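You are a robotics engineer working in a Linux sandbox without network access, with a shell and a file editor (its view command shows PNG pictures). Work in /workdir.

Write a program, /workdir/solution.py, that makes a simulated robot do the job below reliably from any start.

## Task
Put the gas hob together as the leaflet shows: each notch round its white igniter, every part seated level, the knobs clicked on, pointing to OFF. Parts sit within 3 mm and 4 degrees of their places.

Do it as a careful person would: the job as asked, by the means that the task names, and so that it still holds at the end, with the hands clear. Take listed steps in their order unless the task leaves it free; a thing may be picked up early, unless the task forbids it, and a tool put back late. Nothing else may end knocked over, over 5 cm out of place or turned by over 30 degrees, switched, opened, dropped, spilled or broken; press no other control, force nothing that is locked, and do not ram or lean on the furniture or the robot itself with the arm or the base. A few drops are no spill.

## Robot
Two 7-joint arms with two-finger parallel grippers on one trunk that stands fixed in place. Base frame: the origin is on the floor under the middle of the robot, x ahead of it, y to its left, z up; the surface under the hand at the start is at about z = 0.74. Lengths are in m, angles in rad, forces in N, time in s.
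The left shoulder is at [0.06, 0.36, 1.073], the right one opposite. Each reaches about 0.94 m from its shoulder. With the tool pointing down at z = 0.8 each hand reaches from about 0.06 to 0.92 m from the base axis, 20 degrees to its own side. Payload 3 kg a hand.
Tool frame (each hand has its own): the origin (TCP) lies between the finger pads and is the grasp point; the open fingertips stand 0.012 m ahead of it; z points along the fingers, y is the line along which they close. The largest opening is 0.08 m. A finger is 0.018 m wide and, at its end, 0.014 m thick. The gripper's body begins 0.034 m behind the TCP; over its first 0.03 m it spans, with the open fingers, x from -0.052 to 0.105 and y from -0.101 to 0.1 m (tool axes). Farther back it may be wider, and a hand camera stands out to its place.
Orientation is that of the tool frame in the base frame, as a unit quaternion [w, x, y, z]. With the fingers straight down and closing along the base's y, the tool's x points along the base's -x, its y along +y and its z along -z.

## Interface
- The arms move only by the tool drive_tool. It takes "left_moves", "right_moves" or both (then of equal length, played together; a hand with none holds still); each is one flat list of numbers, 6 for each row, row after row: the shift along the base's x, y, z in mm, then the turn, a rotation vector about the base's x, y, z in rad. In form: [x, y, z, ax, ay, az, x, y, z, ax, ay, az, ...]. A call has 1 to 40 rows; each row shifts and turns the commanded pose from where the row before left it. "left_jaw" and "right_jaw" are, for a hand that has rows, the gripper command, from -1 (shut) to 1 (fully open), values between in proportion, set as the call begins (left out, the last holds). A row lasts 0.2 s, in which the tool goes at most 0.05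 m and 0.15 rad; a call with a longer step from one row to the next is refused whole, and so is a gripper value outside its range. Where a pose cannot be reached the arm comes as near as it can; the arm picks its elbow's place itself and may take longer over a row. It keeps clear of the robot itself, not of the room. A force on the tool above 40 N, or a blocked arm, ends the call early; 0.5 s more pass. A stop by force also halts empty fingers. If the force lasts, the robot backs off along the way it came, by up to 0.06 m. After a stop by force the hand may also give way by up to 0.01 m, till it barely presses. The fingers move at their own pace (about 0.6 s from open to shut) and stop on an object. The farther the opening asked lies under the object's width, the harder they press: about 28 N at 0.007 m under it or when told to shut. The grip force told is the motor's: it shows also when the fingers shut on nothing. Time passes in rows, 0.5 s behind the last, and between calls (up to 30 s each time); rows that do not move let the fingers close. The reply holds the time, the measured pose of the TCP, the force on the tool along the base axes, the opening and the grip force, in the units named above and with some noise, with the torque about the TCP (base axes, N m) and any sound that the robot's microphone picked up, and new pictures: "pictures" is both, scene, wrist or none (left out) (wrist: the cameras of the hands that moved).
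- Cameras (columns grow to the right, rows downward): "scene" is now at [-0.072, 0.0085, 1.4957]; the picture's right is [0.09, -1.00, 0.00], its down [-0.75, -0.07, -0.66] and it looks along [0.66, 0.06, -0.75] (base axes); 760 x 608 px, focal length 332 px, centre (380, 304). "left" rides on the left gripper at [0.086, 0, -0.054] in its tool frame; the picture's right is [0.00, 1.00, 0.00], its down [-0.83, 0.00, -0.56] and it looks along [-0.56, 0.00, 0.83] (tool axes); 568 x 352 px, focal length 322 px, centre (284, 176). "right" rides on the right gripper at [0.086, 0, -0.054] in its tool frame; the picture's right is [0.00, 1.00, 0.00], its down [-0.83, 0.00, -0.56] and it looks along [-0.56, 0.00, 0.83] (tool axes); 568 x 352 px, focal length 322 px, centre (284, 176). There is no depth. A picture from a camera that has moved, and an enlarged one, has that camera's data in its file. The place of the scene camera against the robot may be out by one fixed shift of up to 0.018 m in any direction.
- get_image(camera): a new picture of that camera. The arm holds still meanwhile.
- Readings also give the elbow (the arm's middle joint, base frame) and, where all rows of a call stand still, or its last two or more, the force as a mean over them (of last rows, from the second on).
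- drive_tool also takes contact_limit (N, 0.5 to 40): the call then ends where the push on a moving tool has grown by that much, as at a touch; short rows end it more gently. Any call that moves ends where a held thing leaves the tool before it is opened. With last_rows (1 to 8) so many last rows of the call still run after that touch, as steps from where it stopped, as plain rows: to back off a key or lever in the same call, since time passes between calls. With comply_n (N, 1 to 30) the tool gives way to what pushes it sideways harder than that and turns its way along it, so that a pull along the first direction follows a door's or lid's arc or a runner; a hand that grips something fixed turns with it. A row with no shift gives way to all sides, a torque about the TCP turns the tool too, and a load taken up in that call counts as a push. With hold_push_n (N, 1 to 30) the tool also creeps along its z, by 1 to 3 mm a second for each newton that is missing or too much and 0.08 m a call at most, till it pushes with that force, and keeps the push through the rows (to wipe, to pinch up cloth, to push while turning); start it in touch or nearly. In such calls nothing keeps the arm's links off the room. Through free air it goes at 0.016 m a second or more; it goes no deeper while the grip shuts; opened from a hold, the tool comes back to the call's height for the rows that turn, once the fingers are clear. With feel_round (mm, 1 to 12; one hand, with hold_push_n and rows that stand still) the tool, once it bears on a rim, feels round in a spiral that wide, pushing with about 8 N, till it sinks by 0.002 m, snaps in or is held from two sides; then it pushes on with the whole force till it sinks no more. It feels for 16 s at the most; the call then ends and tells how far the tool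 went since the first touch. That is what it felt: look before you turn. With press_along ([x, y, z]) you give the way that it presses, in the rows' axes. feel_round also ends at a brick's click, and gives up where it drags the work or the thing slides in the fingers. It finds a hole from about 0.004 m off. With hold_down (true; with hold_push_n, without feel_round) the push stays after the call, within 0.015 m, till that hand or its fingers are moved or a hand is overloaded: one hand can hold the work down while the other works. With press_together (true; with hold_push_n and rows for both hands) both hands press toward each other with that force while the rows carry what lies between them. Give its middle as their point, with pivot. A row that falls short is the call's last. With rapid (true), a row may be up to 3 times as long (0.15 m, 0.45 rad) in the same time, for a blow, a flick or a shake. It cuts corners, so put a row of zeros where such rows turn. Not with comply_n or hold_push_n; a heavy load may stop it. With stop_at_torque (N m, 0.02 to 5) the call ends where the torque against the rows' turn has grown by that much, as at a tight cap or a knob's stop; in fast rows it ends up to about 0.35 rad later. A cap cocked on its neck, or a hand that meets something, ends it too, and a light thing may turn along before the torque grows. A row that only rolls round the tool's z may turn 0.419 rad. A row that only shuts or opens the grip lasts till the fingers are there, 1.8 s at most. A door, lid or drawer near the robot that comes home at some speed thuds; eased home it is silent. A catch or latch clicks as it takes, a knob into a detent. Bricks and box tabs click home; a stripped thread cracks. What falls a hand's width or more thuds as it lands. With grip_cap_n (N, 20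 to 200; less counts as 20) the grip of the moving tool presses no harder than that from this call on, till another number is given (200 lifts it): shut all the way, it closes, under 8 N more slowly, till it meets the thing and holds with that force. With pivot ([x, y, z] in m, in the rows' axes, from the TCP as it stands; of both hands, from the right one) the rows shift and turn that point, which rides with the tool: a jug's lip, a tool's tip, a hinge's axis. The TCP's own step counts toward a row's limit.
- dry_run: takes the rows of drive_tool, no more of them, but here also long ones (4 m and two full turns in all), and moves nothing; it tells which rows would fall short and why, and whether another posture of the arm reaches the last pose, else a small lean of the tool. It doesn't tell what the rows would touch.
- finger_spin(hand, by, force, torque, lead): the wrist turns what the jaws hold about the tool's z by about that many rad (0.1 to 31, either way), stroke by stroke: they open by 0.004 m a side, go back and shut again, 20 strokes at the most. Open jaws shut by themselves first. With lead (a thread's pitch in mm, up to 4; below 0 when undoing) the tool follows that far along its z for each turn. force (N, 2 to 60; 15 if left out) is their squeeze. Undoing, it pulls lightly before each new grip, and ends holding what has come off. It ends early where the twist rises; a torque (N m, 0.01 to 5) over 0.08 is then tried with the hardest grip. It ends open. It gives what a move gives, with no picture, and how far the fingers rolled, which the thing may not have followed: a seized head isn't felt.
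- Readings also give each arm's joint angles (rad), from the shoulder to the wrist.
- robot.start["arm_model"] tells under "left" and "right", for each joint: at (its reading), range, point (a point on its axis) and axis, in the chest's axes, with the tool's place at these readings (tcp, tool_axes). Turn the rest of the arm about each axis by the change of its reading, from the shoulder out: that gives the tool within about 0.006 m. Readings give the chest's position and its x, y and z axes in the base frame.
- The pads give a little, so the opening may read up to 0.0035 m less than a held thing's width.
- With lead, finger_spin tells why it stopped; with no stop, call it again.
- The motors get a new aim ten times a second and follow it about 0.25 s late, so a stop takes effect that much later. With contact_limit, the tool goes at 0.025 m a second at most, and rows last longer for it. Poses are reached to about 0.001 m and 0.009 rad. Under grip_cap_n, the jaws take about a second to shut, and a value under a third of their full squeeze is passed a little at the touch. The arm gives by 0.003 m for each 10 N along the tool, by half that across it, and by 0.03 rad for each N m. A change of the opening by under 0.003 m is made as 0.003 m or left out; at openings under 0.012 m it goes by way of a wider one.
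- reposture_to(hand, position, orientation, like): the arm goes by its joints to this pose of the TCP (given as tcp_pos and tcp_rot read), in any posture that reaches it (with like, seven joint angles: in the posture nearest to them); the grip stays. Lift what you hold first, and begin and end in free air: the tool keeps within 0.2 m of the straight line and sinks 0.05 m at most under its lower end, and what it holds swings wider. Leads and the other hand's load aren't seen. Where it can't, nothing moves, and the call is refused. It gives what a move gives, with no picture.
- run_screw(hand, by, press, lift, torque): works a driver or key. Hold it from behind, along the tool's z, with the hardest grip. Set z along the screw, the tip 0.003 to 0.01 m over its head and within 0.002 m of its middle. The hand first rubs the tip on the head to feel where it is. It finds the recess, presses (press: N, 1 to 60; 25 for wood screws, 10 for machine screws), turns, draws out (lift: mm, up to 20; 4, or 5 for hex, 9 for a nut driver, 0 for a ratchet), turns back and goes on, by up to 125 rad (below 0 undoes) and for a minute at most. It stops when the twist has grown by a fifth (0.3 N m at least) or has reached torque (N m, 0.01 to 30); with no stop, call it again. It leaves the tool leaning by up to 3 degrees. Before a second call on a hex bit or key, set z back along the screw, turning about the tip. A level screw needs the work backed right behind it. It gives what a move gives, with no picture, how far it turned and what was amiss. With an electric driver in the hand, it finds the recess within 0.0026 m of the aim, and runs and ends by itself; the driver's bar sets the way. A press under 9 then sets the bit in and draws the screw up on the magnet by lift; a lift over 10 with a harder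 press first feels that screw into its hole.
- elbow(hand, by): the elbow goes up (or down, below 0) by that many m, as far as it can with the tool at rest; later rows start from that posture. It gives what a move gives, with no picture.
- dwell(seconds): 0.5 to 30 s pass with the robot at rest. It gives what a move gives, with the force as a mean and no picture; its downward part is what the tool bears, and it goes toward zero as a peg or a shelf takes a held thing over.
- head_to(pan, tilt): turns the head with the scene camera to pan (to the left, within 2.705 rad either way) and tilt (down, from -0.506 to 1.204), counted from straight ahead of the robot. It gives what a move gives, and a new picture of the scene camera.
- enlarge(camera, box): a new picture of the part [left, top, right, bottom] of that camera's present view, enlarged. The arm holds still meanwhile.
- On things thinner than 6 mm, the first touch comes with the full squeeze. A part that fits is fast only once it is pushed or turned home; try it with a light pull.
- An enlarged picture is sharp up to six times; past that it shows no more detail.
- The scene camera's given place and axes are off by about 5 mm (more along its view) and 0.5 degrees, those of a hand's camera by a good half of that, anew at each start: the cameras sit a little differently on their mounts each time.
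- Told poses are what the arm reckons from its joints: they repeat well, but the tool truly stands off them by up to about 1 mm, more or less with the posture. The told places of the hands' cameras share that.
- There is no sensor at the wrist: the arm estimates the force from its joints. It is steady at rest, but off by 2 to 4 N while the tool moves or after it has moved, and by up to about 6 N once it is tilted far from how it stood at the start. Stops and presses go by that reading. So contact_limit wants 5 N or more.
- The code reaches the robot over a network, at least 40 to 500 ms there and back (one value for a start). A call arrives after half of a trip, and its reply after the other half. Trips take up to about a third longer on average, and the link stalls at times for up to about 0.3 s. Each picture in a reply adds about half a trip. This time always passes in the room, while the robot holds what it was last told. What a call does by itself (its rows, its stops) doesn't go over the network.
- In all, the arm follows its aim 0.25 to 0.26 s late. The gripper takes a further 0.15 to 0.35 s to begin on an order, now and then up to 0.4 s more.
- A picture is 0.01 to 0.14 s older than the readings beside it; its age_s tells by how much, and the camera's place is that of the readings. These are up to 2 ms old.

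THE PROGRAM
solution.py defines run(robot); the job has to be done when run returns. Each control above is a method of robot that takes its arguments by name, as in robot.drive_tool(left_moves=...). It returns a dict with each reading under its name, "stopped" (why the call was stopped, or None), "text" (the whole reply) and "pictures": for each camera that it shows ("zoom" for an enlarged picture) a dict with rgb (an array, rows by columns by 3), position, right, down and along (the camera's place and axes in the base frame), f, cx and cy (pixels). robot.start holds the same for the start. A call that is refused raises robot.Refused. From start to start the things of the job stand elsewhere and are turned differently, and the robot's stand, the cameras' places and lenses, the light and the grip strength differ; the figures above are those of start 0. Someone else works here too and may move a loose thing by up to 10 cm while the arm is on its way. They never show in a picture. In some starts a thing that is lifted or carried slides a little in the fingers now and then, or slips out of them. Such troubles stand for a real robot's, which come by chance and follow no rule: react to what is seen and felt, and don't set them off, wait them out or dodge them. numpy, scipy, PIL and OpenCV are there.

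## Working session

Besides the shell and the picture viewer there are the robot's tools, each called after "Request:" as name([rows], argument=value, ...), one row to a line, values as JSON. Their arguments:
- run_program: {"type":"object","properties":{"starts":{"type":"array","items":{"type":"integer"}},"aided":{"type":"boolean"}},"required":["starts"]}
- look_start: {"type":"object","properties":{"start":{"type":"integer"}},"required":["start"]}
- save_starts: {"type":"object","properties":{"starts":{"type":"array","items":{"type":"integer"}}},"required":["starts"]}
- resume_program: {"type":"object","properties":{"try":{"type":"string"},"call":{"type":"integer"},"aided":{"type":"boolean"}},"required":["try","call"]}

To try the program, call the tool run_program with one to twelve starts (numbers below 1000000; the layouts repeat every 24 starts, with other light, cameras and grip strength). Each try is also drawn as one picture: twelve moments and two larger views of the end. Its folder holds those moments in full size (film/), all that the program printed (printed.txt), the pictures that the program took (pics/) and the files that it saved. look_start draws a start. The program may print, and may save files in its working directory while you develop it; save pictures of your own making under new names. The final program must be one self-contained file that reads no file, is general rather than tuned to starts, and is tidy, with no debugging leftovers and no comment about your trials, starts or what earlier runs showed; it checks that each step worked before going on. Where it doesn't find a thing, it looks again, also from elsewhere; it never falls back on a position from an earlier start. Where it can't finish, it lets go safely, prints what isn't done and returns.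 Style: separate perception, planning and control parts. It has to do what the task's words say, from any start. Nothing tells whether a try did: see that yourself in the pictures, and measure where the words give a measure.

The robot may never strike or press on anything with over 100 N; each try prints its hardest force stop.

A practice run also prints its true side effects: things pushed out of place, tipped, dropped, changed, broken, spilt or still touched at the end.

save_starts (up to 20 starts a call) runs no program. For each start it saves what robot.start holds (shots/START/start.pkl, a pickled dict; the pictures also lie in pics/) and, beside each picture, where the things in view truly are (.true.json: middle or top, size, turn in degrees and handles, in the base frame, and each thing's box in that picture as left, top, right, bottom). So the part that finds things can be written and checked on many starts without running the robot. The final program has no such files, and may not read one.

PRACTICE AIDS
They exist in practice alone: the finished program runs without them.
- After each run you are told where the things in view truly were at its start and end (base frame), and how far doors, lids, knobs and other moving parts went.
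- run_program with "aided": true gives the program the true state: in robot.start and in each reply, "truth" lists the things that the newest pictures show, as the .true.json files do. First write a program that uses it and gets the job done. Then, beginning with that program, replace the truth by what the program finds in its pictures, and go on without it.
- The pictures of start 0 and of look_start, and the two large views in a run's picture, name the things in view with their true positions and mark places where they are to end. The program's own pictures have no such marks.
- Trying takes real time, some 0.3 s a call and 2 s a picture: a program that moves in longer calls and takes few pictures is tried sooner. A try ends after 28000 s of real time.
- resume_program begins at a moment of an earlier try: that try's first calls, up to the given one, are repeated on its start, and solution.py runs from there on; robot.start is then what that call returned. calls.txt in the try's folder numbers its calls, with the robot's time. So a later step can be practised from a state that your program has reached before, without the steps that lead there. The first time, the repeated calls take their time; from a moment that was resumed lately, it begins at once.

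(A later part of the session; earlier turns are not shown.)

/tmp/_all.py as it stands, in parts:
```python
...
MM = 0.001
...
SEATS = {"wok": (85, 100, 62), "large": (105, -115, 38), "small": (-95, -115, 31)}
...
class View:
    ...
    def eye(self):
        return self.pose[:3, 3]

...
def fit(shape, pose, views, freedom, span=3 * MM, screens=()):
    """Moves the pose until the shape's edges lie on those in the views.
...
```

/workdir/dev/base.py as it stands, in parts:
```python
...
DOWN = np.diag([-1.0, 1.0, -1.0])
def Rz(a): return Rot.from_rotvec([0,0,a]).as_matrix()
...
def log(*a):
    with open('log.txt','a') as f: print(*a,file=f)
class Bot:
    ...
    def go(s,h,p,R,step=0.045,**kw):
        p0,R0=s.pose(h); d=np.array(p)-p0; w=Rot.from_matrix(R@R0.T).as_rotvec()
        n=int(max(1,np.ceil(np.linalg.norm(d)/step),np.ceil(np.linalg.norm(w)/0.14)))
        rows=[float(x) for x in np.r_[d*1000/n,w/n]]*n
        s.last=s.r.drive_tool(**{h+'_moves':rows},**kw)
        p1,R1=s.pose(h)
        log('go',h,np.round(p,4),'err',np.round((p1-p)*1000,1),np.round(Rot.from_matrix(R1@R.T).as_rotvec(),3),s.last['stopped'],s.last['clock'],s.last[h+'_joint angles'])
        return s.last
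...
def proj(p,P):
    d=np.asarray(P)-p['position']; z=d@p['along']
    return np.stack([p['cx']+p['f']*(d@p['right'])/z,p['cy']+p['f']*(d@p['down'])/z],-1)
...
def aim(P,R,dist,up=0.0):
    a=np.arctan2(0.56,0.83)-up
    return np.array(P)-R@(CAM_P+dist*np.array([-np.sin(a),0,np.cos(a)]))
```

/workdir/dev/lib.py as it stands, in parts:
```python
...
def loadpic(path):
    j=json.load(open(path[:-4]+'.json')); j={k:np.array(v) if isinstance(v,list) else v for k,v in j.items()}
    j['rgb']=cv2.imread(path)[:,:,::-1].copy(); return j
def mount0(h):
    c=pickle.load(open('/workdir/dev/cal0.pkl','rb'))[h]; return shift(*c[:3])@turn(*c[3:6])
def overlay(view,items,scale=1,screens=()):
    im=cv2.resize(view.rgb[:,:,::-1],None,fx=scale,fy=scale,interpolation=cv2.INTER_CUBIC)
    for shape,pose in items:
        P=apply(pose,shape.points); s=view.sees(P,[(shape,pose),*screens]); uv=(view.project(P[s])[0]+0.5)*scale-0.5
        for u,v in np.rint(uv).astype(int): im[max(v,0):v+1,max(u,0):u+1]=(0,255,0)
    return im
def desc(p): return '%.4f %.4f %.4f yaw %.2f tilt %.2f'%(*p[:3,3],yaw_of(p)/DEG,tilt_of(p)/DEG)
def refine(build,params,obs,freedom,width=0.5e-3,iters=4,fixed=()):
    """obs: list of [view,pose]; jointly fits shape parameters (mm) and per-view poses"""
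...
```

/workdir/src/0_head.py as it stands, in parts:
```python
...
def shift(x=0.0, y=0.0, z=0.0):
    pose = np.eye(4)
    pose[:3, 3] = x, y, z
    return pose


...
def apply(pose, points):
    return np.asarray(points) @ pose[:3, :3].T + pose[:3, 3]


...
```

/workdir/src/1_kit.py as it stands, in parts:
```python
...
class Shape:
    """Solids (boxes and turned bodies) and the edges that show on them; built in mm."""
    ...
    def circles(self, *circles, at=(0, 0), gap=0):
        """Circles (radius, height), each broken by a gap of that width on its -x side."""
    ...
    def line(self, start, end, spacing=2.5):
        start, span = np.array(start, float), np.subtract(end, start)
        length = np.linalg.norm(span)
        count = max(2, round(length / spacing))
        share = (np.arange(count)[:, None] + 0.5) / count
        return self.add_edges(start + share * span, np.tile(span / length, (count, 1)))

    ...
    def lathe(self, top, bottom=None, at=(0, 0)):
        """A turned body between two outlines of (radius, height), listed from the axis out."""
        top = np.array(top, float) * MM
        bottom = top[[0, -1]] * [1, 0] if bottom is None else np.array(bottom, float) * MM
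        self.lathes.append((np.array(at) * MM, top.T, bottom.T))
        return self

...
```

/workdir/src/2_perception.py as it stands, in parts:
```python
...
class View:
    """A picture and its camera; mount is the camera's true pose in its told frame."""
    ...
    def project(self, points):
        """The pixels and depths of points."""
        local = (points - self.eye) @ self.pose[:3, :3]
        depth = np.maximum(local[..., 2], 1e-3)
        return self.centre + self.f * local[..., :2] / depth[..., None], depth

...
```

View /tmp/a.png

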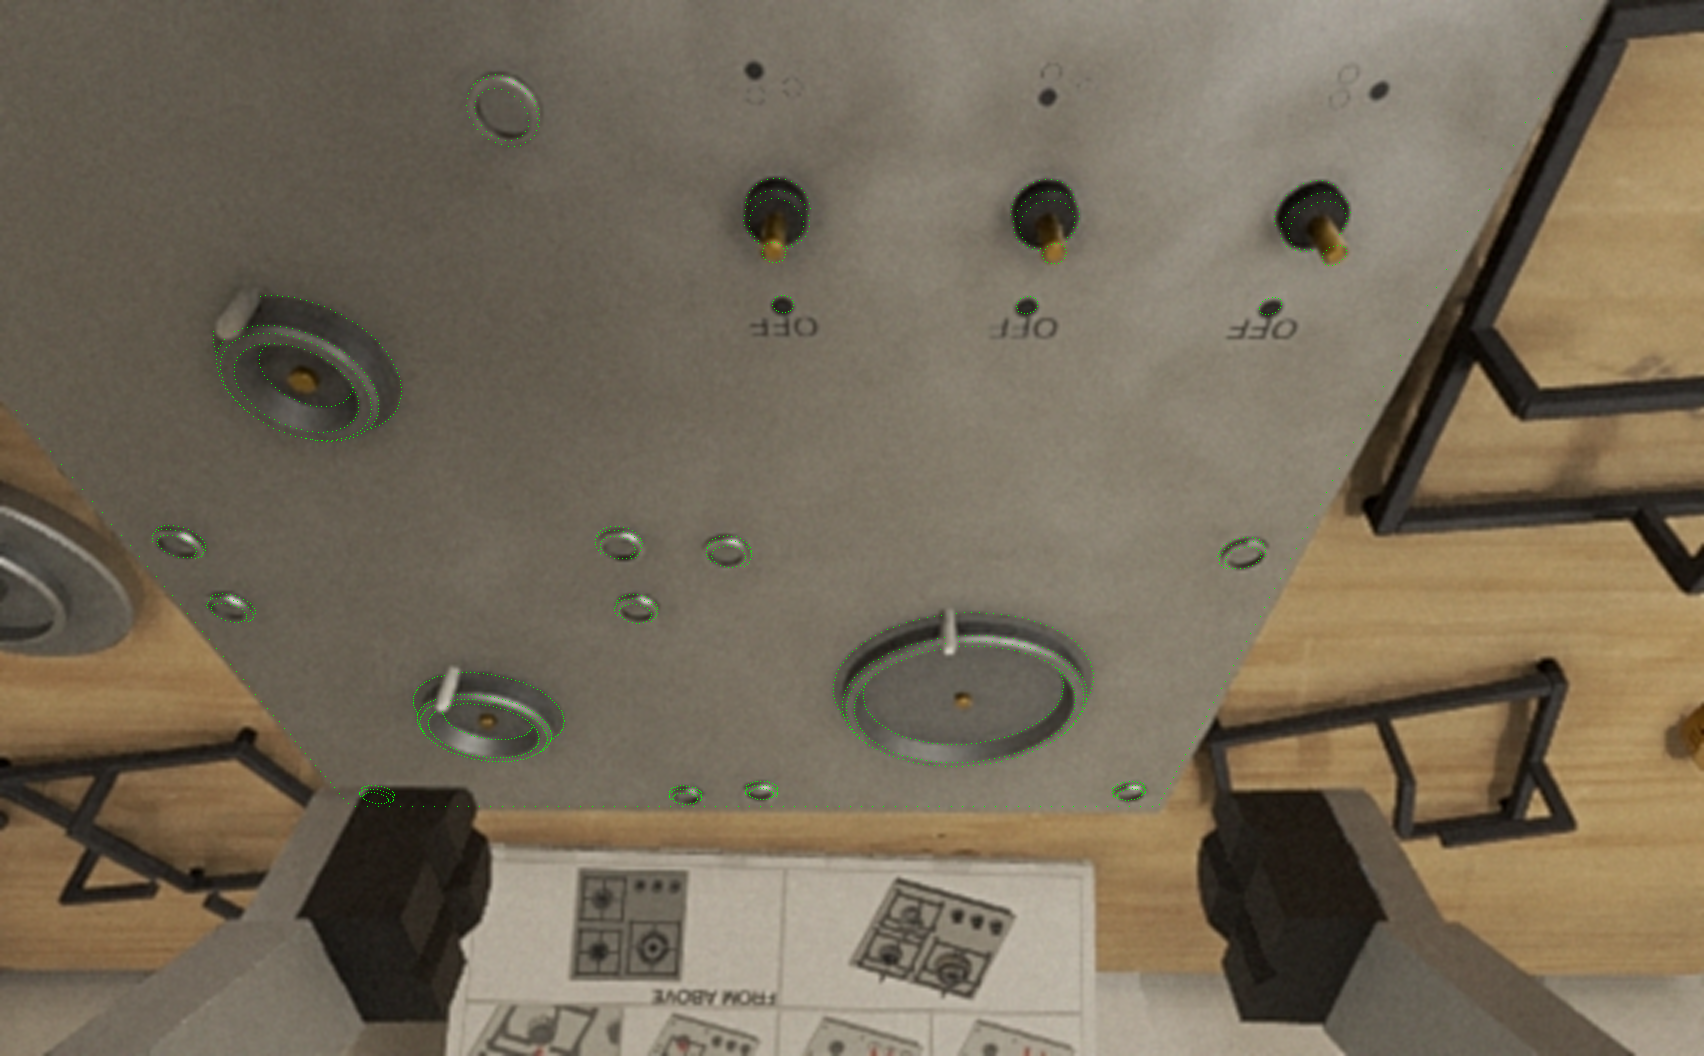

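```bash
cd /workdir; cat dev/base.py > solution.py; cat >> solution.py <<'E'
def run(robot):
    b=Bot(robot)
    b.go('right',[0.45,-0.55,1.15],DOWN)
    r=b.go('left',[0.45,0.6,1.15],DOWN,pictures='scene')
    p=r['pictures']['scene']
    uv=proj(p,np.array([[x,y,0.74] for x in (0.34,1.02) for y in (-0.6,0.88)]))
    l,t=np.maximum(uv.min(0),0); rr,bb=np.minimum(uv.max(0),[760,608])
    w=250;h=200; n=int(np.ceil((rr-l)/w)); m=int(np.ceil((bb-t)/h))
    log(l,t,rr,bb,n,m)
    for i in range(n):
        x=min(int(l)+i*w,760-w); y=int((t+bb-h)/2)
        robot.enlarge(camera='scene',box=[x,y,x+w,y+h])
    robot.get_image(camera='right')
    robot.get_image(camera='left')
    for yaw in (0,1.0,-1.0):
        R=Rz(yaw)@DOWN
        b.go('left',aim([0.6,0.16,0.78],R,0.31),R)
        robot.drive_tool(left_moves=[0]*12,pictures='wrist')
E
```

```text
(no output)
```

Request:
run_program(starts=[0,1,2,3,4,5,6,7,8,9,10,11], aided=true)

```text
start 0: the program ran to its end; ended at 23 s after 13 calls; force stops 0; side effects: none; picture: runs/009_start0/film.png
truly, at the start (base frame, m): wok burner base middle [0.664, -0.23, 0.752], turned -58.0 degrees; brass flame ring middle [0.781, 0.656, 0.748], turned -101.0 degrees; black ring cap middle [0.636, 0.69, 0.745], turned -100.0 degrees; brass inner crown middle [0.474, -0.2, 0.749], turned -64.0 degrees; wok burner cap middle [0.502, -0.269, 0.746], turned -93.0 degrees; large burner crown middle [0.64, -0.365, 0.75], turned -128.0 degrees; large burner cap middle [0.764, -0.434, 0.746], turned -95.0 degrees; small burner crown middle [0.615, -0.474, 0.75], turned -120.0 degrees; small burner cap middle [0.901, -0.4, 0.746], turned -93.0 degrees; knob bezel middle [0.416, -0.306, 0.744], turned -108.0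 degrees; knob bezel middle [0.429, -0.408, 0.744], turned -94.0 degrees; knob bezel middle [0.434, -0.491, 0.744], turned -108.0 degrees; large pan support middle [0.518, 0.449, 0.768], turned -84.0 degrees; small pan support middle [0.844, 0.451, 0.768], turned -69.0 degrees; small pan support middle [0.909, -0.244, 0.768], turned -78.0 degrees; coffee pot ring middle [0.483, 0.642, 0.746], turned -89.0 degrees
truly, at the end (base frame, m): wok burner base middle [0.664, -0.23, 0.752], turned -58.0 degrees; brass flame ring middle [0.781, 0.656, 0.748], turned -101.0 degrees; black ring cap middle [0.636, 0.69, 0.745], turned -100.0 degrees; brass inner crown middle [0.474, -0.2, 0.749], turned -64.0 degrees; wok burner cap middle [0.502, -0.269, 0.746], turned -93.0 degrees; large burner crown middle [0.64, -0.365, 0.75], turned -128.0 degrees; large burner cap middle [0.764, -0.434, 0.746], turned -95.0 degrees; small burner crown middle [0.615, -0.474, 0.75], turned -120.0 degrees; small burner cap middle [0.901, -0.4, 0.746], turned -93.0 degrees; knob bezel middle [0.416, -0.306, 0.744], turned -108.0 degrees; knob bezel middle [0.429, -0.408, 0.744], turned -94.0 degrees; knob bezel middle [0.434, -0.491, 0.744], turned -108.0 degrees; large pan support middle [0.518, 0.449, 0.768], turned -84.0 degrees; small pan support middle [0.844, 0.451, 0.768], turned -69.0 degrees; small pan support middle [0.909, -0.244, 0.768], turned -78.0 degrees; coffee pot ring middle [0.483, 0.642, 0.746], turned -89.0 degrees

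start 1: the program ran to its end; ended at 21 s after 13 calls; force stops 0; side effects: none; picture: runs/009_start1/film.png
truly, at the start (base frame, m): wok burner base middle [0.629, -0.222, 0.752], turned -55.0 degrees; brass flame ring middle [0.867, 0.641, 0.748], turned -105.0 degrees; black ring cap middle [0.633, 0.692, 0.745], turned -103.0 degrees; brass inner crown middle [0.457, -0.173, 0.749], turned -61.0 degrees; wok burner cap middle [0.445, -0.237, 0.746], turned -81.0 degrees; large burner crown middle [0.64, -0.365, 0.75], turned -128.0 degrees; large burner cap middle [0.767, -0.422, 0.746], turned -79.0 degrees; small burner crown middle [0.61, -0.48, 0.75], turned -129.0 degrees; small burner cap middle [0.89, -0.397, 0.746], turned -111.0 degrees; knob bezel middle [0.412, -0.304, 0.744], turned -81.0 degrees; knob bezel middle [0.412, -0.378, 0.744], turned -98.0 degrees; knob bezel middle [0.412, -0.495, 0.744], turned -88.0 degrees; large pan support middle [0.5, 0.457, 0.768], turned -80.0 degrees; small pan support middle [0.827, 0.461, 0.768], turned -90.0 degrees; small pan support middle [0.901, -0.235, 0.768], turned -99.0 degrees; coffee pot ring middle [0.472, 0.665, 0.746], turned -79.0 degrees
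truly, at the end (base frame, m): wok burner base middle [0.629, -0.222, 0.752], turned -55.0 degrees; brass flame ring middle [0.867, 0.641, 0.748], turned -105.0 degrees; black ring cap middle [0.633, 0.692, 0.745], turned -103.0 degrees; brass inner crown middle [0.457, -0.173, 0.749], turned -61.0 degrees; wok burner cap middle [0.445, -0.237, 0.746], turned -81.0 degrees; large burner crown middle [0.64, -0.365, 0.75], turned -128.0 degrees; large burner cap middle [0.767, -0.422, 0.746], turned -79.0 degrees; small burner crown middle [0.61, -0.48, 0.75], turned -129.0 degrees; small burner cap middle [0.89, -0.397, 0.746], turned -111.0 degrees; knob bezel middle [0.412, -0.304, 0.744], turned -81.0 degrees; knob bezel middle [0.412, -0.378, 0.744], turned -98.0 degrees; knob bezel middle [0.412, -0.495, 0.744], turned -88.0 degrees; large pan support middle [0.5, 0.457, 0.768], turned -80.0 degrees; small pan support middle [0.827, 0.461, 0.768], turned -90.0 degrees; small pan support middle [0.901, -0.235, 0.768], turned -99.0 degrees; coffee pot ring middle [0.472, 0.665, 0.746], turned -79.0 degrees

start 2: the program ran to its end; ended at 20 s after 12 calls; force stops 0; side effects: none; picture: runs/009_start2/film.png
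truly, at the start (base frame, m): wok burner base middle [0.667, -0.18, 0.752], turned -66.0 degrees; brass flame ring middle [0.835, 0.728, 0.748], turned -97.0 degrees; black ring cap middle [0.699, 0.71, 0.745], turned -89.0 degrees; brass inner crown middle [0.441, -0.117, 0.749], turned -89.0 degrees; wok burner cap middle [0.535, -0.142, 0.746], turned -99.0 degrees; large burner crown middle [0.69, -0.315, 0.75], turned -128.0 degrees; large burner cap middle [0.816, -0.397, 0.746], turned -101.0 degrees; small burner crown middle [0.672, -0.453, 0.75], turned -151.0 degrees; small burner cap middle [0.911, -0.374, 0.746], turned -81.0 degrees; knob bezel middle [0.444, -0.177, 0.744], turned -93.0 degrees; knob bezel middle [0.457, -0.255, 0.744], turned -125.0 degrees; knob bezel middle [0.491, -0.365, 0.744], turned -100.0 degrees; large pan support middle [0.593, 0.499, 0.768], turned -86.0 degrees; small pan support middle [0.865, 0.503, 0.768], turned -80.0 degrees; small pan support middle [0.905, -0.205, 0.768], turned -105.0 degrees; coffee pot ring middle [0.514, 0.704, 0.746], turned -112.0 degrees
truly, at the end (base frame, m): wok burner base middle [0.667, -0.18, 0.752], turned -66.0 degrees; brass flame ring middle [0.835, 0.728, 0.748], turned -97.0 degrees; black ring cap middle [0.699, 0.71, 0.745], turned -89.0 degrees; brass inner crown middle [0.441, -0.117, 0.749], turned -89.0 degrees; wok burner cap middle [0.535, -0.142, 0.746], turned -99.0 degrees; large burner crown middle [0.69, -0.315, 0.75], turned -128.0 degrees; large burner cap middle [0.816, -0.397, 0.746], turned -101.0 degrees; small burner crown middle [0.672, -0.453, 0.75], turned -151.0 degrees; small burner cap middle [0.911, -0.374, 0.746], turned -81.0 degrees; knob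 bezel middle [0.444, -0.177, 0.744], turned -93.0 degrees; knob bezel middle [0.457, -0.255, 0.744], turned -125.0 degrees; knob bezel middle [0.491, -0.365, 0.744], turned -100.0 degrees; large pan support middle [0.593, 0.499, 0.768], turned -86.0 degrees; small pan support middle [0.865, 0.503, 0.768], turned -80.0 degrees; small pan support middle [0.905, -0.205, 0.768], turned -105.0 degrees; coffee pot ring middle [0.514, 0.704, 0.746], turned -112.0 degrees

start 3: the program ran to its end; ended at 21 s after 12 calls; force stops 0; side effects: none; picture: runs/009_start3/film.png
truly, at the start (base frame, m): wok burner base middle [0.626, -0.223, 0.752], turned -75.0 degrees; brass flame ring middle [0.784, 0.629, 0.748], turned -80.0 degrees; black ring cap middle [0.612, 0.672, 0.745], turned -87.0 degrees; brass inner crown middle [0.471, -0.162, 0.749], turned -90.0 degrees; wok burner cap middle [0.424, -0.252, 0.746], turned -83.0 degrees; large burner crown middle [0.64, -0.365, 0.75], turned -128.0 degrees; large burner cap middle [0.75, -0.416, 0.746], turned -83.0 degrees; small burner crown middle [0.646, -0.508, 0.75], turned -148.0 degrees; small burner cap middle [0.883, -0.396, 0.746], turned -104.0 degrees; knob bezel middle [0.496, -0.27, 0.744], turned -95.0 degrees; knob bezel middle [0.443, -0.349, 0.744], turned -103.0 degrees; knob bezel middle [0.398, -0.495, 0.744], turned -88.0 degrees; large pan support middle [0.504, 0.464, 0.768], turned -95.0 degrees; small pan support middle [0.722, 0.451, 0.768], turned -90.0 degrees; small pan support middle [0.856, -0.239, 0.768], turned -99.0 degrees; coffee pot ring middle [0.415, 0.676, 0.746], turned -85.0 degrees
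truly, at the end (base frame, m): wok burner base middle [0.626, -0.223, 0.752], turned -75.0 degrees; brass flame ring middle [0.784, 0.629, 0.748], turned -80.0 degrees; black ring cap middle [0.612, 0.672, 0.745], turned -87.0 degrees; brass inner crown middle [0.471, -0.162, 0.749], turned -90.0 degrees; wok burner cap middle [0.424, -0.252, 0.746], turned -83.0 degrees; large burner crown middle [0.64, -0.365, 0.75], turned -128.0 degrees; large burner cap middle [0.75, -0.416, 0.746], turned -83.0 degrees; small burner crown middle [0.646, -0.508, 0.75], turned -148.0 degrees; small burner cap middle [0.883, -0.396, 0.746], turned -104.0 degrees; knob bezel middle [0.496, -0.27, 0.744], turned -95.0 degrees; knob bezel middle [0.443, -0.349, 0.744], turned -103.0 degrees; knob bezel middle [0.398, -0.495, 0.744], turned -88.0 degrees; large pan support middle [0.504, 0.464, 0.768], turned -95.0 degrees; small pan support middle [0.722, 0.451, 0.768], turned -90.0 degrees; small pan support middle [0.856, -0.239, 0.768], turned -99.0 degrees; coffee pot ring middle [0.415, 0.676, 0.746], turned -85.0 degrees

start 4: the program ran to its end; ended at 22 s after 13 calls; force stops 0; side effects: none; picture: runs/009_start4/film.png
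truly, at the start (base frame, m): wok burner base middle [0.624, -0.131, 0.752], turned -69.0 degrees; brass flame ring middle [0.854, 0.75, 0.748], turned -102.0 degrees; black ring cap middle [0.646, 0.787, 0.745], turned -85.0 degrees; brass inner crown middle [0.43, -0.07, 0.749], turned -109.0 degrees; wok burner cap middle [0.466, -0.155, 0.746], turned -65.0 degrees; large burner crown middle [0.64, -0.265, 0.75], turned -128.0 degrees; large burner cap middle [0.764, -0.325, 0.746], turned -94.0 degrees; small burner crown middle [0.639, -0.402, 0.75], turned -123.0 degrees; small burner cap middle [0.883, -0.34, 0.746], turned -84.0 degrees; knob bezel middle [0.414, -0.24, 0.744], turned -76.0 degrees; knob bezel middle [0.416, -0.312, 0.744], turned -85.0 degrees; knob bezel middle [0.438, -0.422, 0.744], turned -74.0 degrees; large pan support middle [0.52, 0.572, 0.768], turned -90.0 degrees; small pan support middle [0.792, 0.553, 0.768], turned -105.0 degrees; small pan support middle [0.834, -0.139, 0.768], turned -87.0 degrees; coffee pot ring middle [0.44, 0.772, 0.746], turned -80.0 degrees
truly, at the end (base frame, m): wok burner base middle [0.624, -0.131, 0.752], turned -69.0 degrees; brass flame ring middle [0.854, 0.75, 0.748], turned -102.0 degrees; black ring cap middle [0.646, 0.787, 0.745], turned -85.0 degrees; brass inner crown middle [0.43, -0.07, 0.749], turned -109.0 degrees; wok burner cap middle [0.466, -0.155, 0.746], turned -65.0 degrees; large burner crown middle [0.64, -0.265, 0.75], turned -128.0 degrees; large burner cap middle [0.764, -0.325, 0.746], turned -94.0 degrees; small burner crown middle [0.639, -0.402, 0.75], turned -123.0 degrees; small burner cap middle [0.883, -0.34, 0.746], turned -84.0 degrees; knob bezel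 middle [0.414, -0.24, 0.744], turned -76.0 degrees; knob bezel middle [0.416, -0.312, 0.744], turned -85.0 degrees; knob bezel middle [0.438, -0.422, 0.744], turned -74.0 degrees; large pan support middle [0.52, 0.572, 0.768], turned -90.0 degrees; small pan support middle [0.792, 0.553, 0.768], turned -105.0 degrees; small pan support middle [0.834, -0.139, 0.768], turned -87.0 degrees; coffee pot ring middle [0.44, 0.772, 0.746], turned -80.0 degrees

start 5: the program ran to its end; ended at 20 s after 13 calls; force stops 0; side effects: none; picture: runs/009_start5/film.png
truly, at the start (base frame, m): wok burner base middle [0.63, -0.217, 0.752], turned -69.0 degrees; brass flame ring middle [0.753, 0.642, 0.748], turned -89.0 degrees; black ring cap middle [0.618, 0.63, 0.745], turned -87.0 degrees; brass inner crown middle [0.428, -0.185, 0.749], turned -107.0 degrees; wok burner cap middle [0.433, -0.259, 0.746], turned -79.0 degrees; large burner crown middle [0.623, -0.368, 0.75], turned -110.0 degrees; large burner cap middle [0.76, -0.425, 0.746], turned -96.0 degrees; small burner crown middle [0.657, -0.473, 0.75], turned -117.0 degrees; small burner cap middle [0.927, -0.403, 0.746], turned -65.0 degrees; knob bezel middle [0.457, -0.33, 0.744], turned -80.0 degrees; knob bezel middle [0.43, -0.404, 0.744], turned -122.0 degrees; knob bezel middle [0.439, -0.527, 0.744], turned -82.0 degrees; large pan support middle [0.534, 0.451, 0.768], turned -89.0 degrees; small pan support middle [0.818, 0.445, 0.768], turned -100.0 degrees; small pan support middle [0.829, -0.259, 0.768], turned -85.0 degrees; coffee pot ring middle [0.446, 0.646, 0.746], turned -120.0 degrees
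truly, at the end (base frame, m): wok burner base middle [0.63, -0.217, 0.752], turned -69.0 degrees; brass flame ring middle [0.753, 0.642, 0.748], turned -89.0 degrees; black ring cap middle [0.618, 0.63, 0.745], turned -87.0 degrees; brass inner crown middle [0.428, -0.185, 0.749], turned -107.0 degrees; wok burner cap middle [0.433, -0.259, 0.746], turned -79.0 degrees; large burner crown middle [0.623, -0.368, 0.75], turned -110.0 degrees; large burner cap middle [0.76, -0.425, 0.746], turned -96.0 degrees; small burner crown middle [0.657, -0.473, 0.75], turned -117.0 degrees; small burner cap middle [0.927, -0.403, 0.746], turned -65.0 degrees; knob bezel middle [0.457, -0.33, 0.744], turned -80.0 degrees; knob bezel middle [0.43, -0.404, 0.744], turned -122.0 degrees; knob bezel middle [0.439, -0.527, 0.744], turned -82.0 degrees; large pan support middle [0.534, 0.451, 0.768], turned -89.0 degrees; small pan support middle [0.818, 0.445, 0.768], turned -100.0 degrees; small pan support middle [0.829, -0.259, 0.768], turned -85.0 degrees; coffee pot ring middle [0.446, 0.646, 0.746], turned -120.0 degrees

start 6: the program ran to its end; ended at 23 s after 13 calls; force stops 0; side effects: none; picture: runs/009_start6/film.png
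truly, at the start (base frame, m): wok burner base middle [0.668, -0.186, 0.752], turned -79.0 degrees; brass flame ring middle [0.866, 0.697, 0.748], turned -119.0 degrees; black ring cap middle [0.666, 0.726, 0.745], turned -109.0 degrees; brass inner crown middle [0.55, -0.116, 0.749], turned -97.0 degrees; wok burner cap middle [0.497, -0.208, 0.746], turned -112.0 degrees; large burner crown middle [0.69, -0.315, 0.75], turned -128.0 degrees; large burner cap middle [0.809, -0.384, 0.746], turned -95.0 degrees; small burner crown middle [0.673, -0.454, 0.75], turned -136.0 degrees; small burner cap middle [0.905, -0.398, 0.746], turned -111.0 degrees; knob bezel middle [0.472, -0.293, 0.744], turned -104.0 degrees; knob bezel middle [0.507, -0.361, 0.744], turned -90.0 degrees; knob bezel middle [0.491, -0.472, 0.744], turned -68.0 degrees; large pan support middle [0.581, 0.494, 0.768], turned -87.0 degrees; small pan support middle [0.877, 0.504, 0.768], turned -101.0 degrees; small pan support middle [0.889, -0.201, 0.768], turned -100.0 degrees; coffee pot ring middle [0.469, 0.715, 0.746], turned -90.0 degrees
truly, at the end (base frame, m): wok burner base middle [0.668, -0.186, 0.752], turned -79.0 degrees; brass flame ring middle [0.866, 0.697, 0.748], turned -119.0 degrees; black ring cap middle [0.666, 0.726, 0.745], turned -109.0 degrees; brass inner crown middle [0.55, -0.116, 0.749], turned -97.0 degrees; wok burner cap middle [0.497, -0.208, 0.746], turned -112.0 degrees; large burner crown middle [0.69, -0.315, 0.75], turned -128.0 degrees; large burner cap middle [0.809, -0.384, 0.746], turned -95.0 degrees; small burner crown middle [0.673, -0.454, 0.75], turned -136.0 degrees; small burner cap middle [0.905, -0.398, 0.746], turned -111.0 degrees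; knob bezel middle [0.472, -0.293, 0.744], turned -104.0 degrees; knob bezel middle [0.507, -0.361, 0.744], turned -90.0 degrees; knob bezel middle [0.491, -0.472, 0.744], turned -68.0 degrees; large pan support middle [0.581, 0.494, 0.768], turned -87.0 degrees; small pan support middle [0.877, 0.504, 0.768], turned -101.0 degrees; small pan support middle [0.889, -0.201, 0.768], turned -100.0 degrees; coffee pot ring middle [0.469, 0.715, 0.746], turned -90.0 degrees

start 7: the program ran to its end; ended at 23 s after 13 calls; force stops 0; side effects: none; picture: runs/009_start7/film.png
truly, at the start (base frame, m): wok burner base middle [0.659, -0.227, 0.752], turned -81.0 degrees; brass flame ring middle [0.771, 0.672, 0.748], turned -106.0 degrees; black ring cap middle [0.611, 0.688, 0.745], turned -113.0 degrees; brass inner crown middle [0.453, -0.171, 0.749], turned -92.0 degrees; wok burner cap middle [0.519, -0.263, 0.746], turned -76.0 degrees; large burner crown middle [0.645, -0.368, 0.75], turned -99.0 degrees; large burner cap middle [0.764, -0.418, 0.746], turned -106.0 degrees; small burner crown middle [0.615, -0.469, 0.75], turned -117.0 degrees; small burner cap middle [0.934, -0.405, 0.746], turned -73.0 degrees; knob bezel middle [0.393, -0.239, 0.744], turned -87.0 degrees; knob bezel middle [0.439, -0.325, 0.744], turned -108.0 degrees; knob bezel middle [0.401, -0.448, 0.744], turned -92.0 degrees; large pan support middle [0.541, 0.456, 0.768], turned -97.0 degrees; small pan support middle [0.759, 0.465, 0.768], turned -87.0 degrees; small pan support middle [0.845, -0.245, 0.768], turned -94.0 degrees; coffee pot ring middle [0.46, 0.646, 0.746], turned -108.0 degrees
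truly, at the end (base frame, m): wok burner base middle [0.659, -0.227, 0.752], turned -81.0 degrees; brass flame ring middle [0.771, 0.672, 0.748], turned -106.0 degrees; black ring cap middle [0.611, 0.688, 0.745], turned -113.0 degrees; brass inner crown middle [0.453, -0.171, 0.749], turned -92.0 degrees; wok burner cap middle [0.519, -0.263, 0.746], turned -76.0 degrees; large burner crown middle [0.645, -0.368, 0.75], turned -99.0 degrees; large burner cap middle [0.764, -0.418, 0.746], turned -106.0 degrees; small burner crown middle [0.615, -0.469, 0.75], turned -117.0 degrees; small burner cap middle [0.934, -0.405, 0.746], turned -73.0 degrees; knob bezel middle [0.393, -0.239, 0.744], turned -87.0 degrees; knob bezel middle [0.439, -0.325, 0.744], turned -108.0 degrees; knob bezel middle [0.401, -0.448, 0.744], turned -92.0 degrees; large pan support middle [0.541, 0.456, 0.768], turned -97.0 degrees; small pan support middle [0.759, 0.465, 0.768], turned -87.0 degrees; small pan support middle [0.845, -0.245, 0.768], turned -94.0 degrees; coffee pot ring middle [0.46, 0.646, 0.746], turned -108.0 degrees

start 8: the program ran to its end; ended at 21 s after 13 calls; force stops 0; side effects: none; picture: runs/009_start8/film.png
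truly, at the start (base frame, m): wok burner base middle [0.626, -0.128, 0.752], turned -69.0 degrees; brass flame ring middle [0.81, 0.737, 0.748], turned -105.0 degrees; black ring cap middle [0.635, 0.788, 0.745], turned -99.0 degrees; brass inner crown middle [0.498, -0.065, 0.749], turned -81.0 degrees; wok burner cap middle [0.422, -0.17, 0.746], turned -91.0 degrees; large burner crown middle [0.64, -0.265, 0.75], turned -128.0 degrees; large burner cap middle [0.759, -0.308, 0.746], turned -85.0 degrees; small burner crown middle [0.618, -0.388, 0.75], turned -91.0 degrees; small burner cap middle [0.862, -0.341, 0.746], turned -61.0 degrees; knob bezel middle [0.397, -0.231, 0.744], turned -84.0 degrees; knob bezel middle [0.435, -0.31, 0.744], turned -118.0 degrees; knob bezel middle [0.432, -0.403, 0.744], turned -78.0 degrees; large pan support middle [0.485, 0.554, 0.768], turned -95.0 degrees; small pan support middle [0.719, 0.563, 0.768], turned -90.0 degrees; small pan support middle [0.844, -0.136, 0.768], turned -82.0 degrees; coffee pot ring middle [0.42, 0.771, 0.746], turned -105.0 degrees
truly, at the end (base frame, m): wok burner base middle [0.626, -0.128, 0.752], turned -69.0 degrees; brass flame ring middle [0.81, 0.737, 0.748], turned -105.0 degrees; black ring cap middle [0.635, 0.788, 0.745], turned -99.0 degrees; brass inner crown middle [0.498, -0.065, 0.749], turned -81.0 degrees; wok burner cap middle [0.422, -0.17, 0.746], turned -91.0 degrees; large burner crown middle [0.64, -0.265, 0.75], turned -128.0 degrees; large burner cap middle [0.759, -0.308, 0.746], turned -85.0 degrees; small burner crown middle [0.618, -0.388, 0.75], turned -91.0 degrees; small burner cap middle [0.862, -0.341, 0.746], turned -61.0 degrees; knob bezel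 middle [0.397, -0.231, 0.744], turned -84.0 degrees; knob bezel middle [0.435, -0.31, 0.744], turned -118.0 degrees; knob bezel middle [0.432, -0.403, 0.744], turned -78.0 degrees; large pan support middle [0.485, 0.554, 0.768], turned -95.0 degrees; small pan support middle [0.719, 0.563, 0.768], turned -90.0 degrees; small pan support middle [0.844, -0.136, 0.768], turned -82.0 degrees; coffee pot ring middle [0.42, 0.771, 0.746], turned -105.0 degrees

start 9: the program ran to its end; ended at 19 s after 13 calls; force stops 0; side effects: none; picture: runs/009_start9/film.png
truly, at the start (base frame, m): wok burner base middle [0.622, -0.225, 0.752], turned -58.0 degrees; brass flame ring middle [0.768, 0.643, 0.748], turned -85.0 degrees; black ring cap middle [0.592, 0.676, 0.745], turned -88.0 degrees; brass inner crown middle [0.454, -0.2, 0.749], turned -121.0 degrees; wok burner cap middle [0.441, -0.272, 0.746], turned -113.0 degrees; large burner crown middle [0.644, -0.366, 0.75], turned -115.0 degrees; large burner cap middle [0.76, -0.414, 0.746], turned -91.0 degrees; small burner crown middle [0.71, -0.504, 0.75], turned -101.0 degrees; small burner cap middle [0.942, -0.406, 0.746], turned -87.0 degrees; knob bezel middle [0.406, -0.343, 0.744], turned -89.0 degrees; knob bezel middle [0.442, -0.42, 0.744], turned -82.0 degrees; knob bezel middle [0.431, -0.521, 0.744], turned -93.0 degrees; large pan support middle [0.548, 0.443, 0.768], turned -93.0 degrees; small pan support middle [0.776, 0.463, 0.768], turned -100.0 degrees; small pan support middle [0.851, -0.254, 0.768], turned -85.0 degrees; coffee pot ring middle [0.454, 0.664, 0.746], turned -65.0 degrees
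truly, at the end (base frame, m): wok burner base middle [0.622, -0.225, 0.752], turned -58.0 degrees; brass flame ring middle [0.768, 0.643, 0.748], turned -85.0 degrees; black ring cap middle [0.592, 0.676, 0.745], turned -88.0 degrees; brass inner crown middle [0.454, -0.2, 0.749], turned -121.0 degrees; wok burner cap middle [0.441, -0.272, 0.746], turned -113.0 degrees; large burner crown middle [0.644, -0.366, 0.75], turned -115.0 degrees; large burner cap middle [0.76, -0.414, 0.746], turned -91.0 degrees; small burner crown middle [0.71, -0.504, 0.75], turned -101.0 degrees; small burner cap middle [0.942, -0.406, 0.746], turned -87.0 degrees; knob bezel middle [0.406, -0.343, 0.744], turned -89.0 degrees; knob bezel middle [0.442, -0.42, 0.744], turned -82.0 degrees; knob bezel middle [0.431, -0.521, 0.744], turned -93.0 degrees; large pan support middle [0.548, 0.443, 0.768], turned -93.0 degrees; small pan support middle [0.776, 0.463, 0.768], turned -100.0 degrees; small pan support middle [0.851, -0.254, 0.768], turned -85.0 degrees; coffee pot ring middle [0.454, 0.664, 0.746], turned -65.0 degrees

start 10: the program ran to its end; ended at 22 s after 13 calls; force stops 0; side effects: none; picture: runs/009_start10/film.png
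truly, at the start (base frame, m): wok burner base middle [0.615, -0.129, 0.752], turned -57.0 degrees; brass flame ring middle [0.807, 0.763, 0.748], turned -85.0 degrees; black ring cap middle [0.596, 0.789, 0.745], turned -75.0 degrees; brass inner crown middle [0.444, -0.057, 0.749], turned -82.0 degrees; wok burner cap middle [0.481, -0.146, 0.746], turned -117.0 degrees; large burner crown middle [0.64, -0.265, 0.75], turned -128.0 degrees; large burner cap middle [0.76, -0.317, 0.746], turned -100.0 degrees; small burner crown middle [0.635, -0.384, 0.75], turned -115.0 degrees; small burner cap middle [0.86, -0.311, 0.746], turned -73.0 degrees; knob bezel middle [0.433, -0.241, 0.744], turned -102.0 degrees; knob bezel middle [0.42, -0.319, 0.744], turned -80.0 degrees; knob bezel middle [0.401, -0.405, 0.744], turned -93.0 degrees; large pan support middle [0.54, 0.546, 0.768], turned -90.0 degrees; small pan support middle [0.758, 0.559, 0.768], turned -90.0 degrees; small pan support middle [0.825, -0.15, 0.768], turned -108.0 degrees; coffee pot ring middle [0.427, 0.734, 0.746], turned -59.0 degrees
truly, at the end (base frame, m): wok burner base middle [0.615, -0.129, 0.752], turned -57.0 degrees; brass flame ring middle [0.807, 0.763, 0.748], turned -85.0 degrees; black ring cap middle [0.596, 0.789, 0.745], turned -75.0 degrees; brass inner crown middle [0.444, -0.057, 0.749], turned -82.0 degrees; wok burner cap middle [0.481, -0.146, 0.746], turned -117.0 degrees; large burner crown middle [0.64, -0.265, 0.75], turned -128.0 degrees; large burner cap middle [0.76, -0.317, 0.746], turned -100.0 degrees; small burner crown middle [0.635, -0.384, 0.75], turned -115.0 degrees; small burner cap middle [0.86, -0.311, 0.746], turned -73.0 degrees; knob bezel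 middle [0.433, -0.241, 0.744], turned -102.0 degrees; knob bezel middle [0.42, -0.319, 0.744], turned -80.0 degrees; knob bezel middle [0.401, -0.405, 0.744], turned -93.0 degrees; large pan support middle [0.54, 0.546, 0.768], turned -90.0 degrees; small pan support middle [0.758, 0.559, 0.768], turned -90.0 degrees; small pan support middle [0.825, -0.15, 0.768], turned -108.0 degrees; coffee pot ring middle [0.427, 0.734, 0.746], turned -59.0 degrees

start 11: the program ran to its end; ended at 20 s after 13 calls; force stops 0; side effects: none; picture: runs/009_start11/film.png
truly, at the start (base frame, m): wok burner base middle [0.611, -0.224, 0.752], turned -65.0 degrees; brass flame ring middle [0.771, 0.635, 0.748], turned -79.0 degrees; black ring cap middle [0.602, 0.653, 0.745], turned -101.0 degrees; brass inner crown middle [0.42, -0.171, 0.749], turned -61.0 degrees; wok burner cap middle [0.439, -0.234, 0.746], turned -89.0 degrees; large burner crown middle [0.639, -0.366, 0.75], turned -118.0 degrees; large burner cap middle [0.767, -0.431, 0.746], turned -84.0 degrees; small burner crown middle [0.622, -0.507, 0.75], turned -128.0 degrees; small burner cap middle [0.93, -0.41, 0.746], turned -114.0 degrees; knob bezel middle [0.446, -0.304, 0.744], turned -84.0 degrees; knob bezel middle [0.436, -0.377, 0.744], turned -97.0 degrees; knob bezel middle [0.432, -0.5, 0.744], turned -110.0 degrees; large pan support middle [0.501, 0.464, 0.768], turned -86.0 degrees; small pan support middle [0.777, 0.451, 0.768], turned -102.0 degrees; small pan support middle [0.873, -0.263, 0.768], turned -86.0 degrees; coffee pot ring middle [0.453, 0.667, 0.746], turned -88.0 degrees
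truly, at the end (base frame, m): wok burner base middle [0.611, -0.224, 0.752], turned -65.0 degrees; brass flame ring middle [0.771, 0.635, 0.748], turned -79.0 degrees; black ring cap middle [0.602, 0.653, 0.745], turned -101.0 degrees; brass inner crown middle [0.42, -0.171, 0.749], turned -61.0 degrees; wok burner cap middle [0.439, -0.234, 0.746], turned -89.0 degrees; large burner crown middle [0.639, -0.366, 0.75], turned -118.0 degrees; large burner cap middle [0.767, -0.431, 0.746], turned -84.0 degrees; small burner crown middle [0.622, -0.507, 0.75], turned -128.0 degrees; small burner cap middle [0.93, -0.41, 0.746], turned -114.0 degrees; knob bezel middle [0.446, -0.304, 0.744], turned -84.0 degrees; knob bezel middle [0.436, -0.377, 0.744], turned -97.0 degrees; knob bezel middle [0.432, -0.5, 0.744], turned -110.0 degrees; large pan support middle [0.501, 0.464, 0.768], turned -86.0 degrees; small pan support middle [0.777, 0.451, 0.768], turned -102.0 degrees; small pan support middle [0.873, -0.263, 0.768], turned -86.0 degrees; coffee pot ring middle [0.453, 0.667, 0.746], turned -88.0 degrees
```

```bash
cd /workdir; ls runs; tail -qn4 runs/*start1[01]/log.txt | cut -c1-100
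```

```text
002_start1
004_start0
005_start0
006_start0
007_start0
008_start0
009_start0
009_start1
009_start10
009_start11
009_start2
009_start3
009_start4
009_start5
009_start6
009_start7
009_start8
009_start9
63.62771045081348 179.4827855984061 702.3515465328373 420.5336555400472 3 2
go left [0.5126 0.16   0.983 ] err [0.3 2.1 0.3] [0. 0. 0.] None 11.2 [0.164, -0.044, 0.248, 2.365, 
go left [0.5528 0.0865 0.983 ] err [-0.2 -1.7  0.7] [0.003 0.004 0.002] None 15.5 [0.251, 0.157, 0.2
go left [0.5528 0.2335 0.983 ] err [ 0.3 -0.   0.2] [-0.007  0.008 -0.006] None 20.4 [0.038, 0.002, 
61.81324644556287 215.1627855504766 661.7050750972327 416.4085319763549 3 2
go left [0.5126 0.16   0.983 ] err [ 0.2  0.7 -0.1] [ 0.006 -0.004  0.004] None 9.6 [0.349, -0.04, 0
go left [0.5528 0.0865 0.983 ] err [ 0.1 -1.5 -0.2] [0.001 0.003 0.002] None 13.8 [0.419, 0.154, 0.0
go left [0.5528 0.2335 0.983 ] err [0.  0.5 0.1] [ 0.002  0.008 -0.008] None 18.6 [0.202, 0.002, 0.0
```

```bash
cd /workdir
cat > /tmp/t4.py <<'E'
exec(open('/workdir/dev/lib.py').read())
D='/workdir/runs/006_start0/pics/'
def hob(xf,xb,yl,yr,wx,wy,lx,ly,sx,sy,px,py,pd,dot,hl,hs,ri,zi,ro,zo,rt,s1,z1,s2,z2,s3,s4,z4,s0,c1,cz1,c2,cz2,p1,pz,dr):
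    s=Shape()
    s.line((xf,-200,0),(xf,200,0),6);s.line((xb,-200,0),(xb,200,0),6);s.line((-190,yl,0),(190,yl,0),6);s.line((-190,yr,0),(190,yr,0),6)
    for x,y,r,half in[(wx,wy,62,hl),(lx,ly,38,hs),(sx,sy,31,hs)]:
        s.circles((r-s0,0.2),(r-s1,z1),(r-s2,z2),(r-s3,z2),(r-s4,z4),at=(x,y)); s.lathe([(0, 2.6), (r - 18, 2.6), (r - 14, 10), (r - 10.4, 10), (r - 8.8, 8.5)],at=(x, y))
        for at in [(x + dx, y + dy) for dx in (-half, half) for dy in (-half, half)]:
            s.circles((ri,zi),(rt,zi),(ro,zo),(ro,0),(ri,0),at=at); s.lathe([(ri+.1,zi),(rt,zi),(ro-.1,zo)],at=at)
    for k in(-1,0,1):
        at=(px,py+k*pd); s.circles((c1,0),(c1,cz1),(c2,cz2),(p1,pz),at=at); s.circles((dr,0),at=(px+dot,at[1])); s.lathe([(0, 22), (3, 21), (3, 7.5), (7, 7.5), (8.4, 6)], at=at)
    return s
p=dict(xf=-200,xb=202,yl=215,yr=-215,wx=85,wy=100,lx=105,ly=-115,sx=-95,sy=-115,px=-149,py=100,pd=70,dot=30,hl=95,hs=80,ri=6.3,zi=3,ro=8.3,zo=2,rt=7.4,s1=8.8,z1=8.5,s2=10.4,z2=10,s3=14,s4=18,z4=2.6,s0=4.7,c1=8.5,cz1=6,c2=7,cz2=7.5,p1=2.9,pz=21,dr=3)
P=shift(0.6203,0.102,0.7805); obs=[]
for f in sorted(glob.glob(D+'0[0-7]*_left.png'))+sorted(glob.glob(D+'0[0-7]*_zoom.png')):
    v=View(loadpic(f),mount0('left')); r=fit(hob(**p),P,[v],[.002]*3+[.002]*3,span=2*MM); obs.append([v,r.pose])
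v=View(loadpic('/workdir/runs/004_start0/pics/004_zoom.png'),np.eye(4)); r=fit(hob(**p),P,[v],[.02]*3+[.01]*3,span=25*MM); r=fit(hob(**p),r.pose,[v],[.02]*3+[.01]*3,span=4*MM); print(desc(r.pose),r.quality); obs.append([v,r.pose])
p=refine(hob,p,obs,[.002]*3+[.002]*3,width=1e-3,fixed=('lx','ly','sx'))
S=hob(**p)
ims=[overlay(v,[(S,q)]) for v,q in obs if v.rgb.shape[0]==352 and v.f>400]
cv2.imwrite('/tmp/a.png',np.vstack([np.hstack([ims[i] for i in r]) for r in ((1,7),(11,13))]))
# igniter tops
tops={'wok':[(1,(339,244)),(2,(487,154))],'large':[(4,(305,198)),(5,(483,138))],'small':[(7,(306,171)),(8,(460,120))]}
z=[o for o in obs if o[0].rgb.shape[0]==352 and o[0].f>400]
for n,l in tops.items():
    r=least_squares(lambda X:np.concatenate([z[i][0].project(apply(z[i][1],X))[0]-[567-u,351-v] for i,(u,v) in l]),np.r_[SEATS[n][:2],20]*MM)
    c={'wok':(p['wx'],p['wy']),'large':(p['lx'],p['ly']),'small':(p['sx'],p['sy'])}[n]
    d=r.x*1000-np.r_[c,0]; print(n,np.hypot(*d[:2]),np.degrees(np.arctan2(-d[1],-d[0])),d[2],r.fun)
E
time python3 /tmp/t4.py
```

```text
0.6049 0.1135 0.7624 yaw 0.14 tilt 0.47 0.5053654518982653
xf=-200.35(0.53) xb=208.25(0.13) yl=218.61(0.13) yr=-218.66(0.12) wx=85.05(0.06) wy=100.03(0.07) sy=-114.99(0.06) px=-149.88(0.09) py=100.05(0.10) pd=70.11(0.07) dot=31.12(0.10) hl=96.02(0.04) hs=80.96(0.03) ri=6.38(0.03) zi=3.04(0.04) ro=8.41(0.02) zo=0.05(0.05) rt=6.36(0.03) s1=9.03(0.12) z1=8.11(0.12) s2=9.11(0.04) z2=8.04(0.06) s3=13.47(3.00) s4=17.86(0.04) z4=2.91(0.06) s0=4.74(0.03) c1=7.74(3.00) cz1=5.22(3.00) c2=8.22(0.05) cz2=5.39(0.13) p1=2.76(0.06) pz=20.57(0.15) dr=2.87(0.05)
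wok 58.41659003100325 11.33114749300464 18.18121970289815 [-0.0938  0.1781 -0.0794 -0.2521]
large 34.503246512742955 11.282679826452462 18.321128021384702 [ 0.0542 -0.111   0.0365  0.1348]
small 27.45252108451547 11.269510715258257 18.461151611343546 [-0.0367  0.077  -0.0236 -0.0898]
real	0m14.977s
user	0m18.244s
sys	0m1.496s
```

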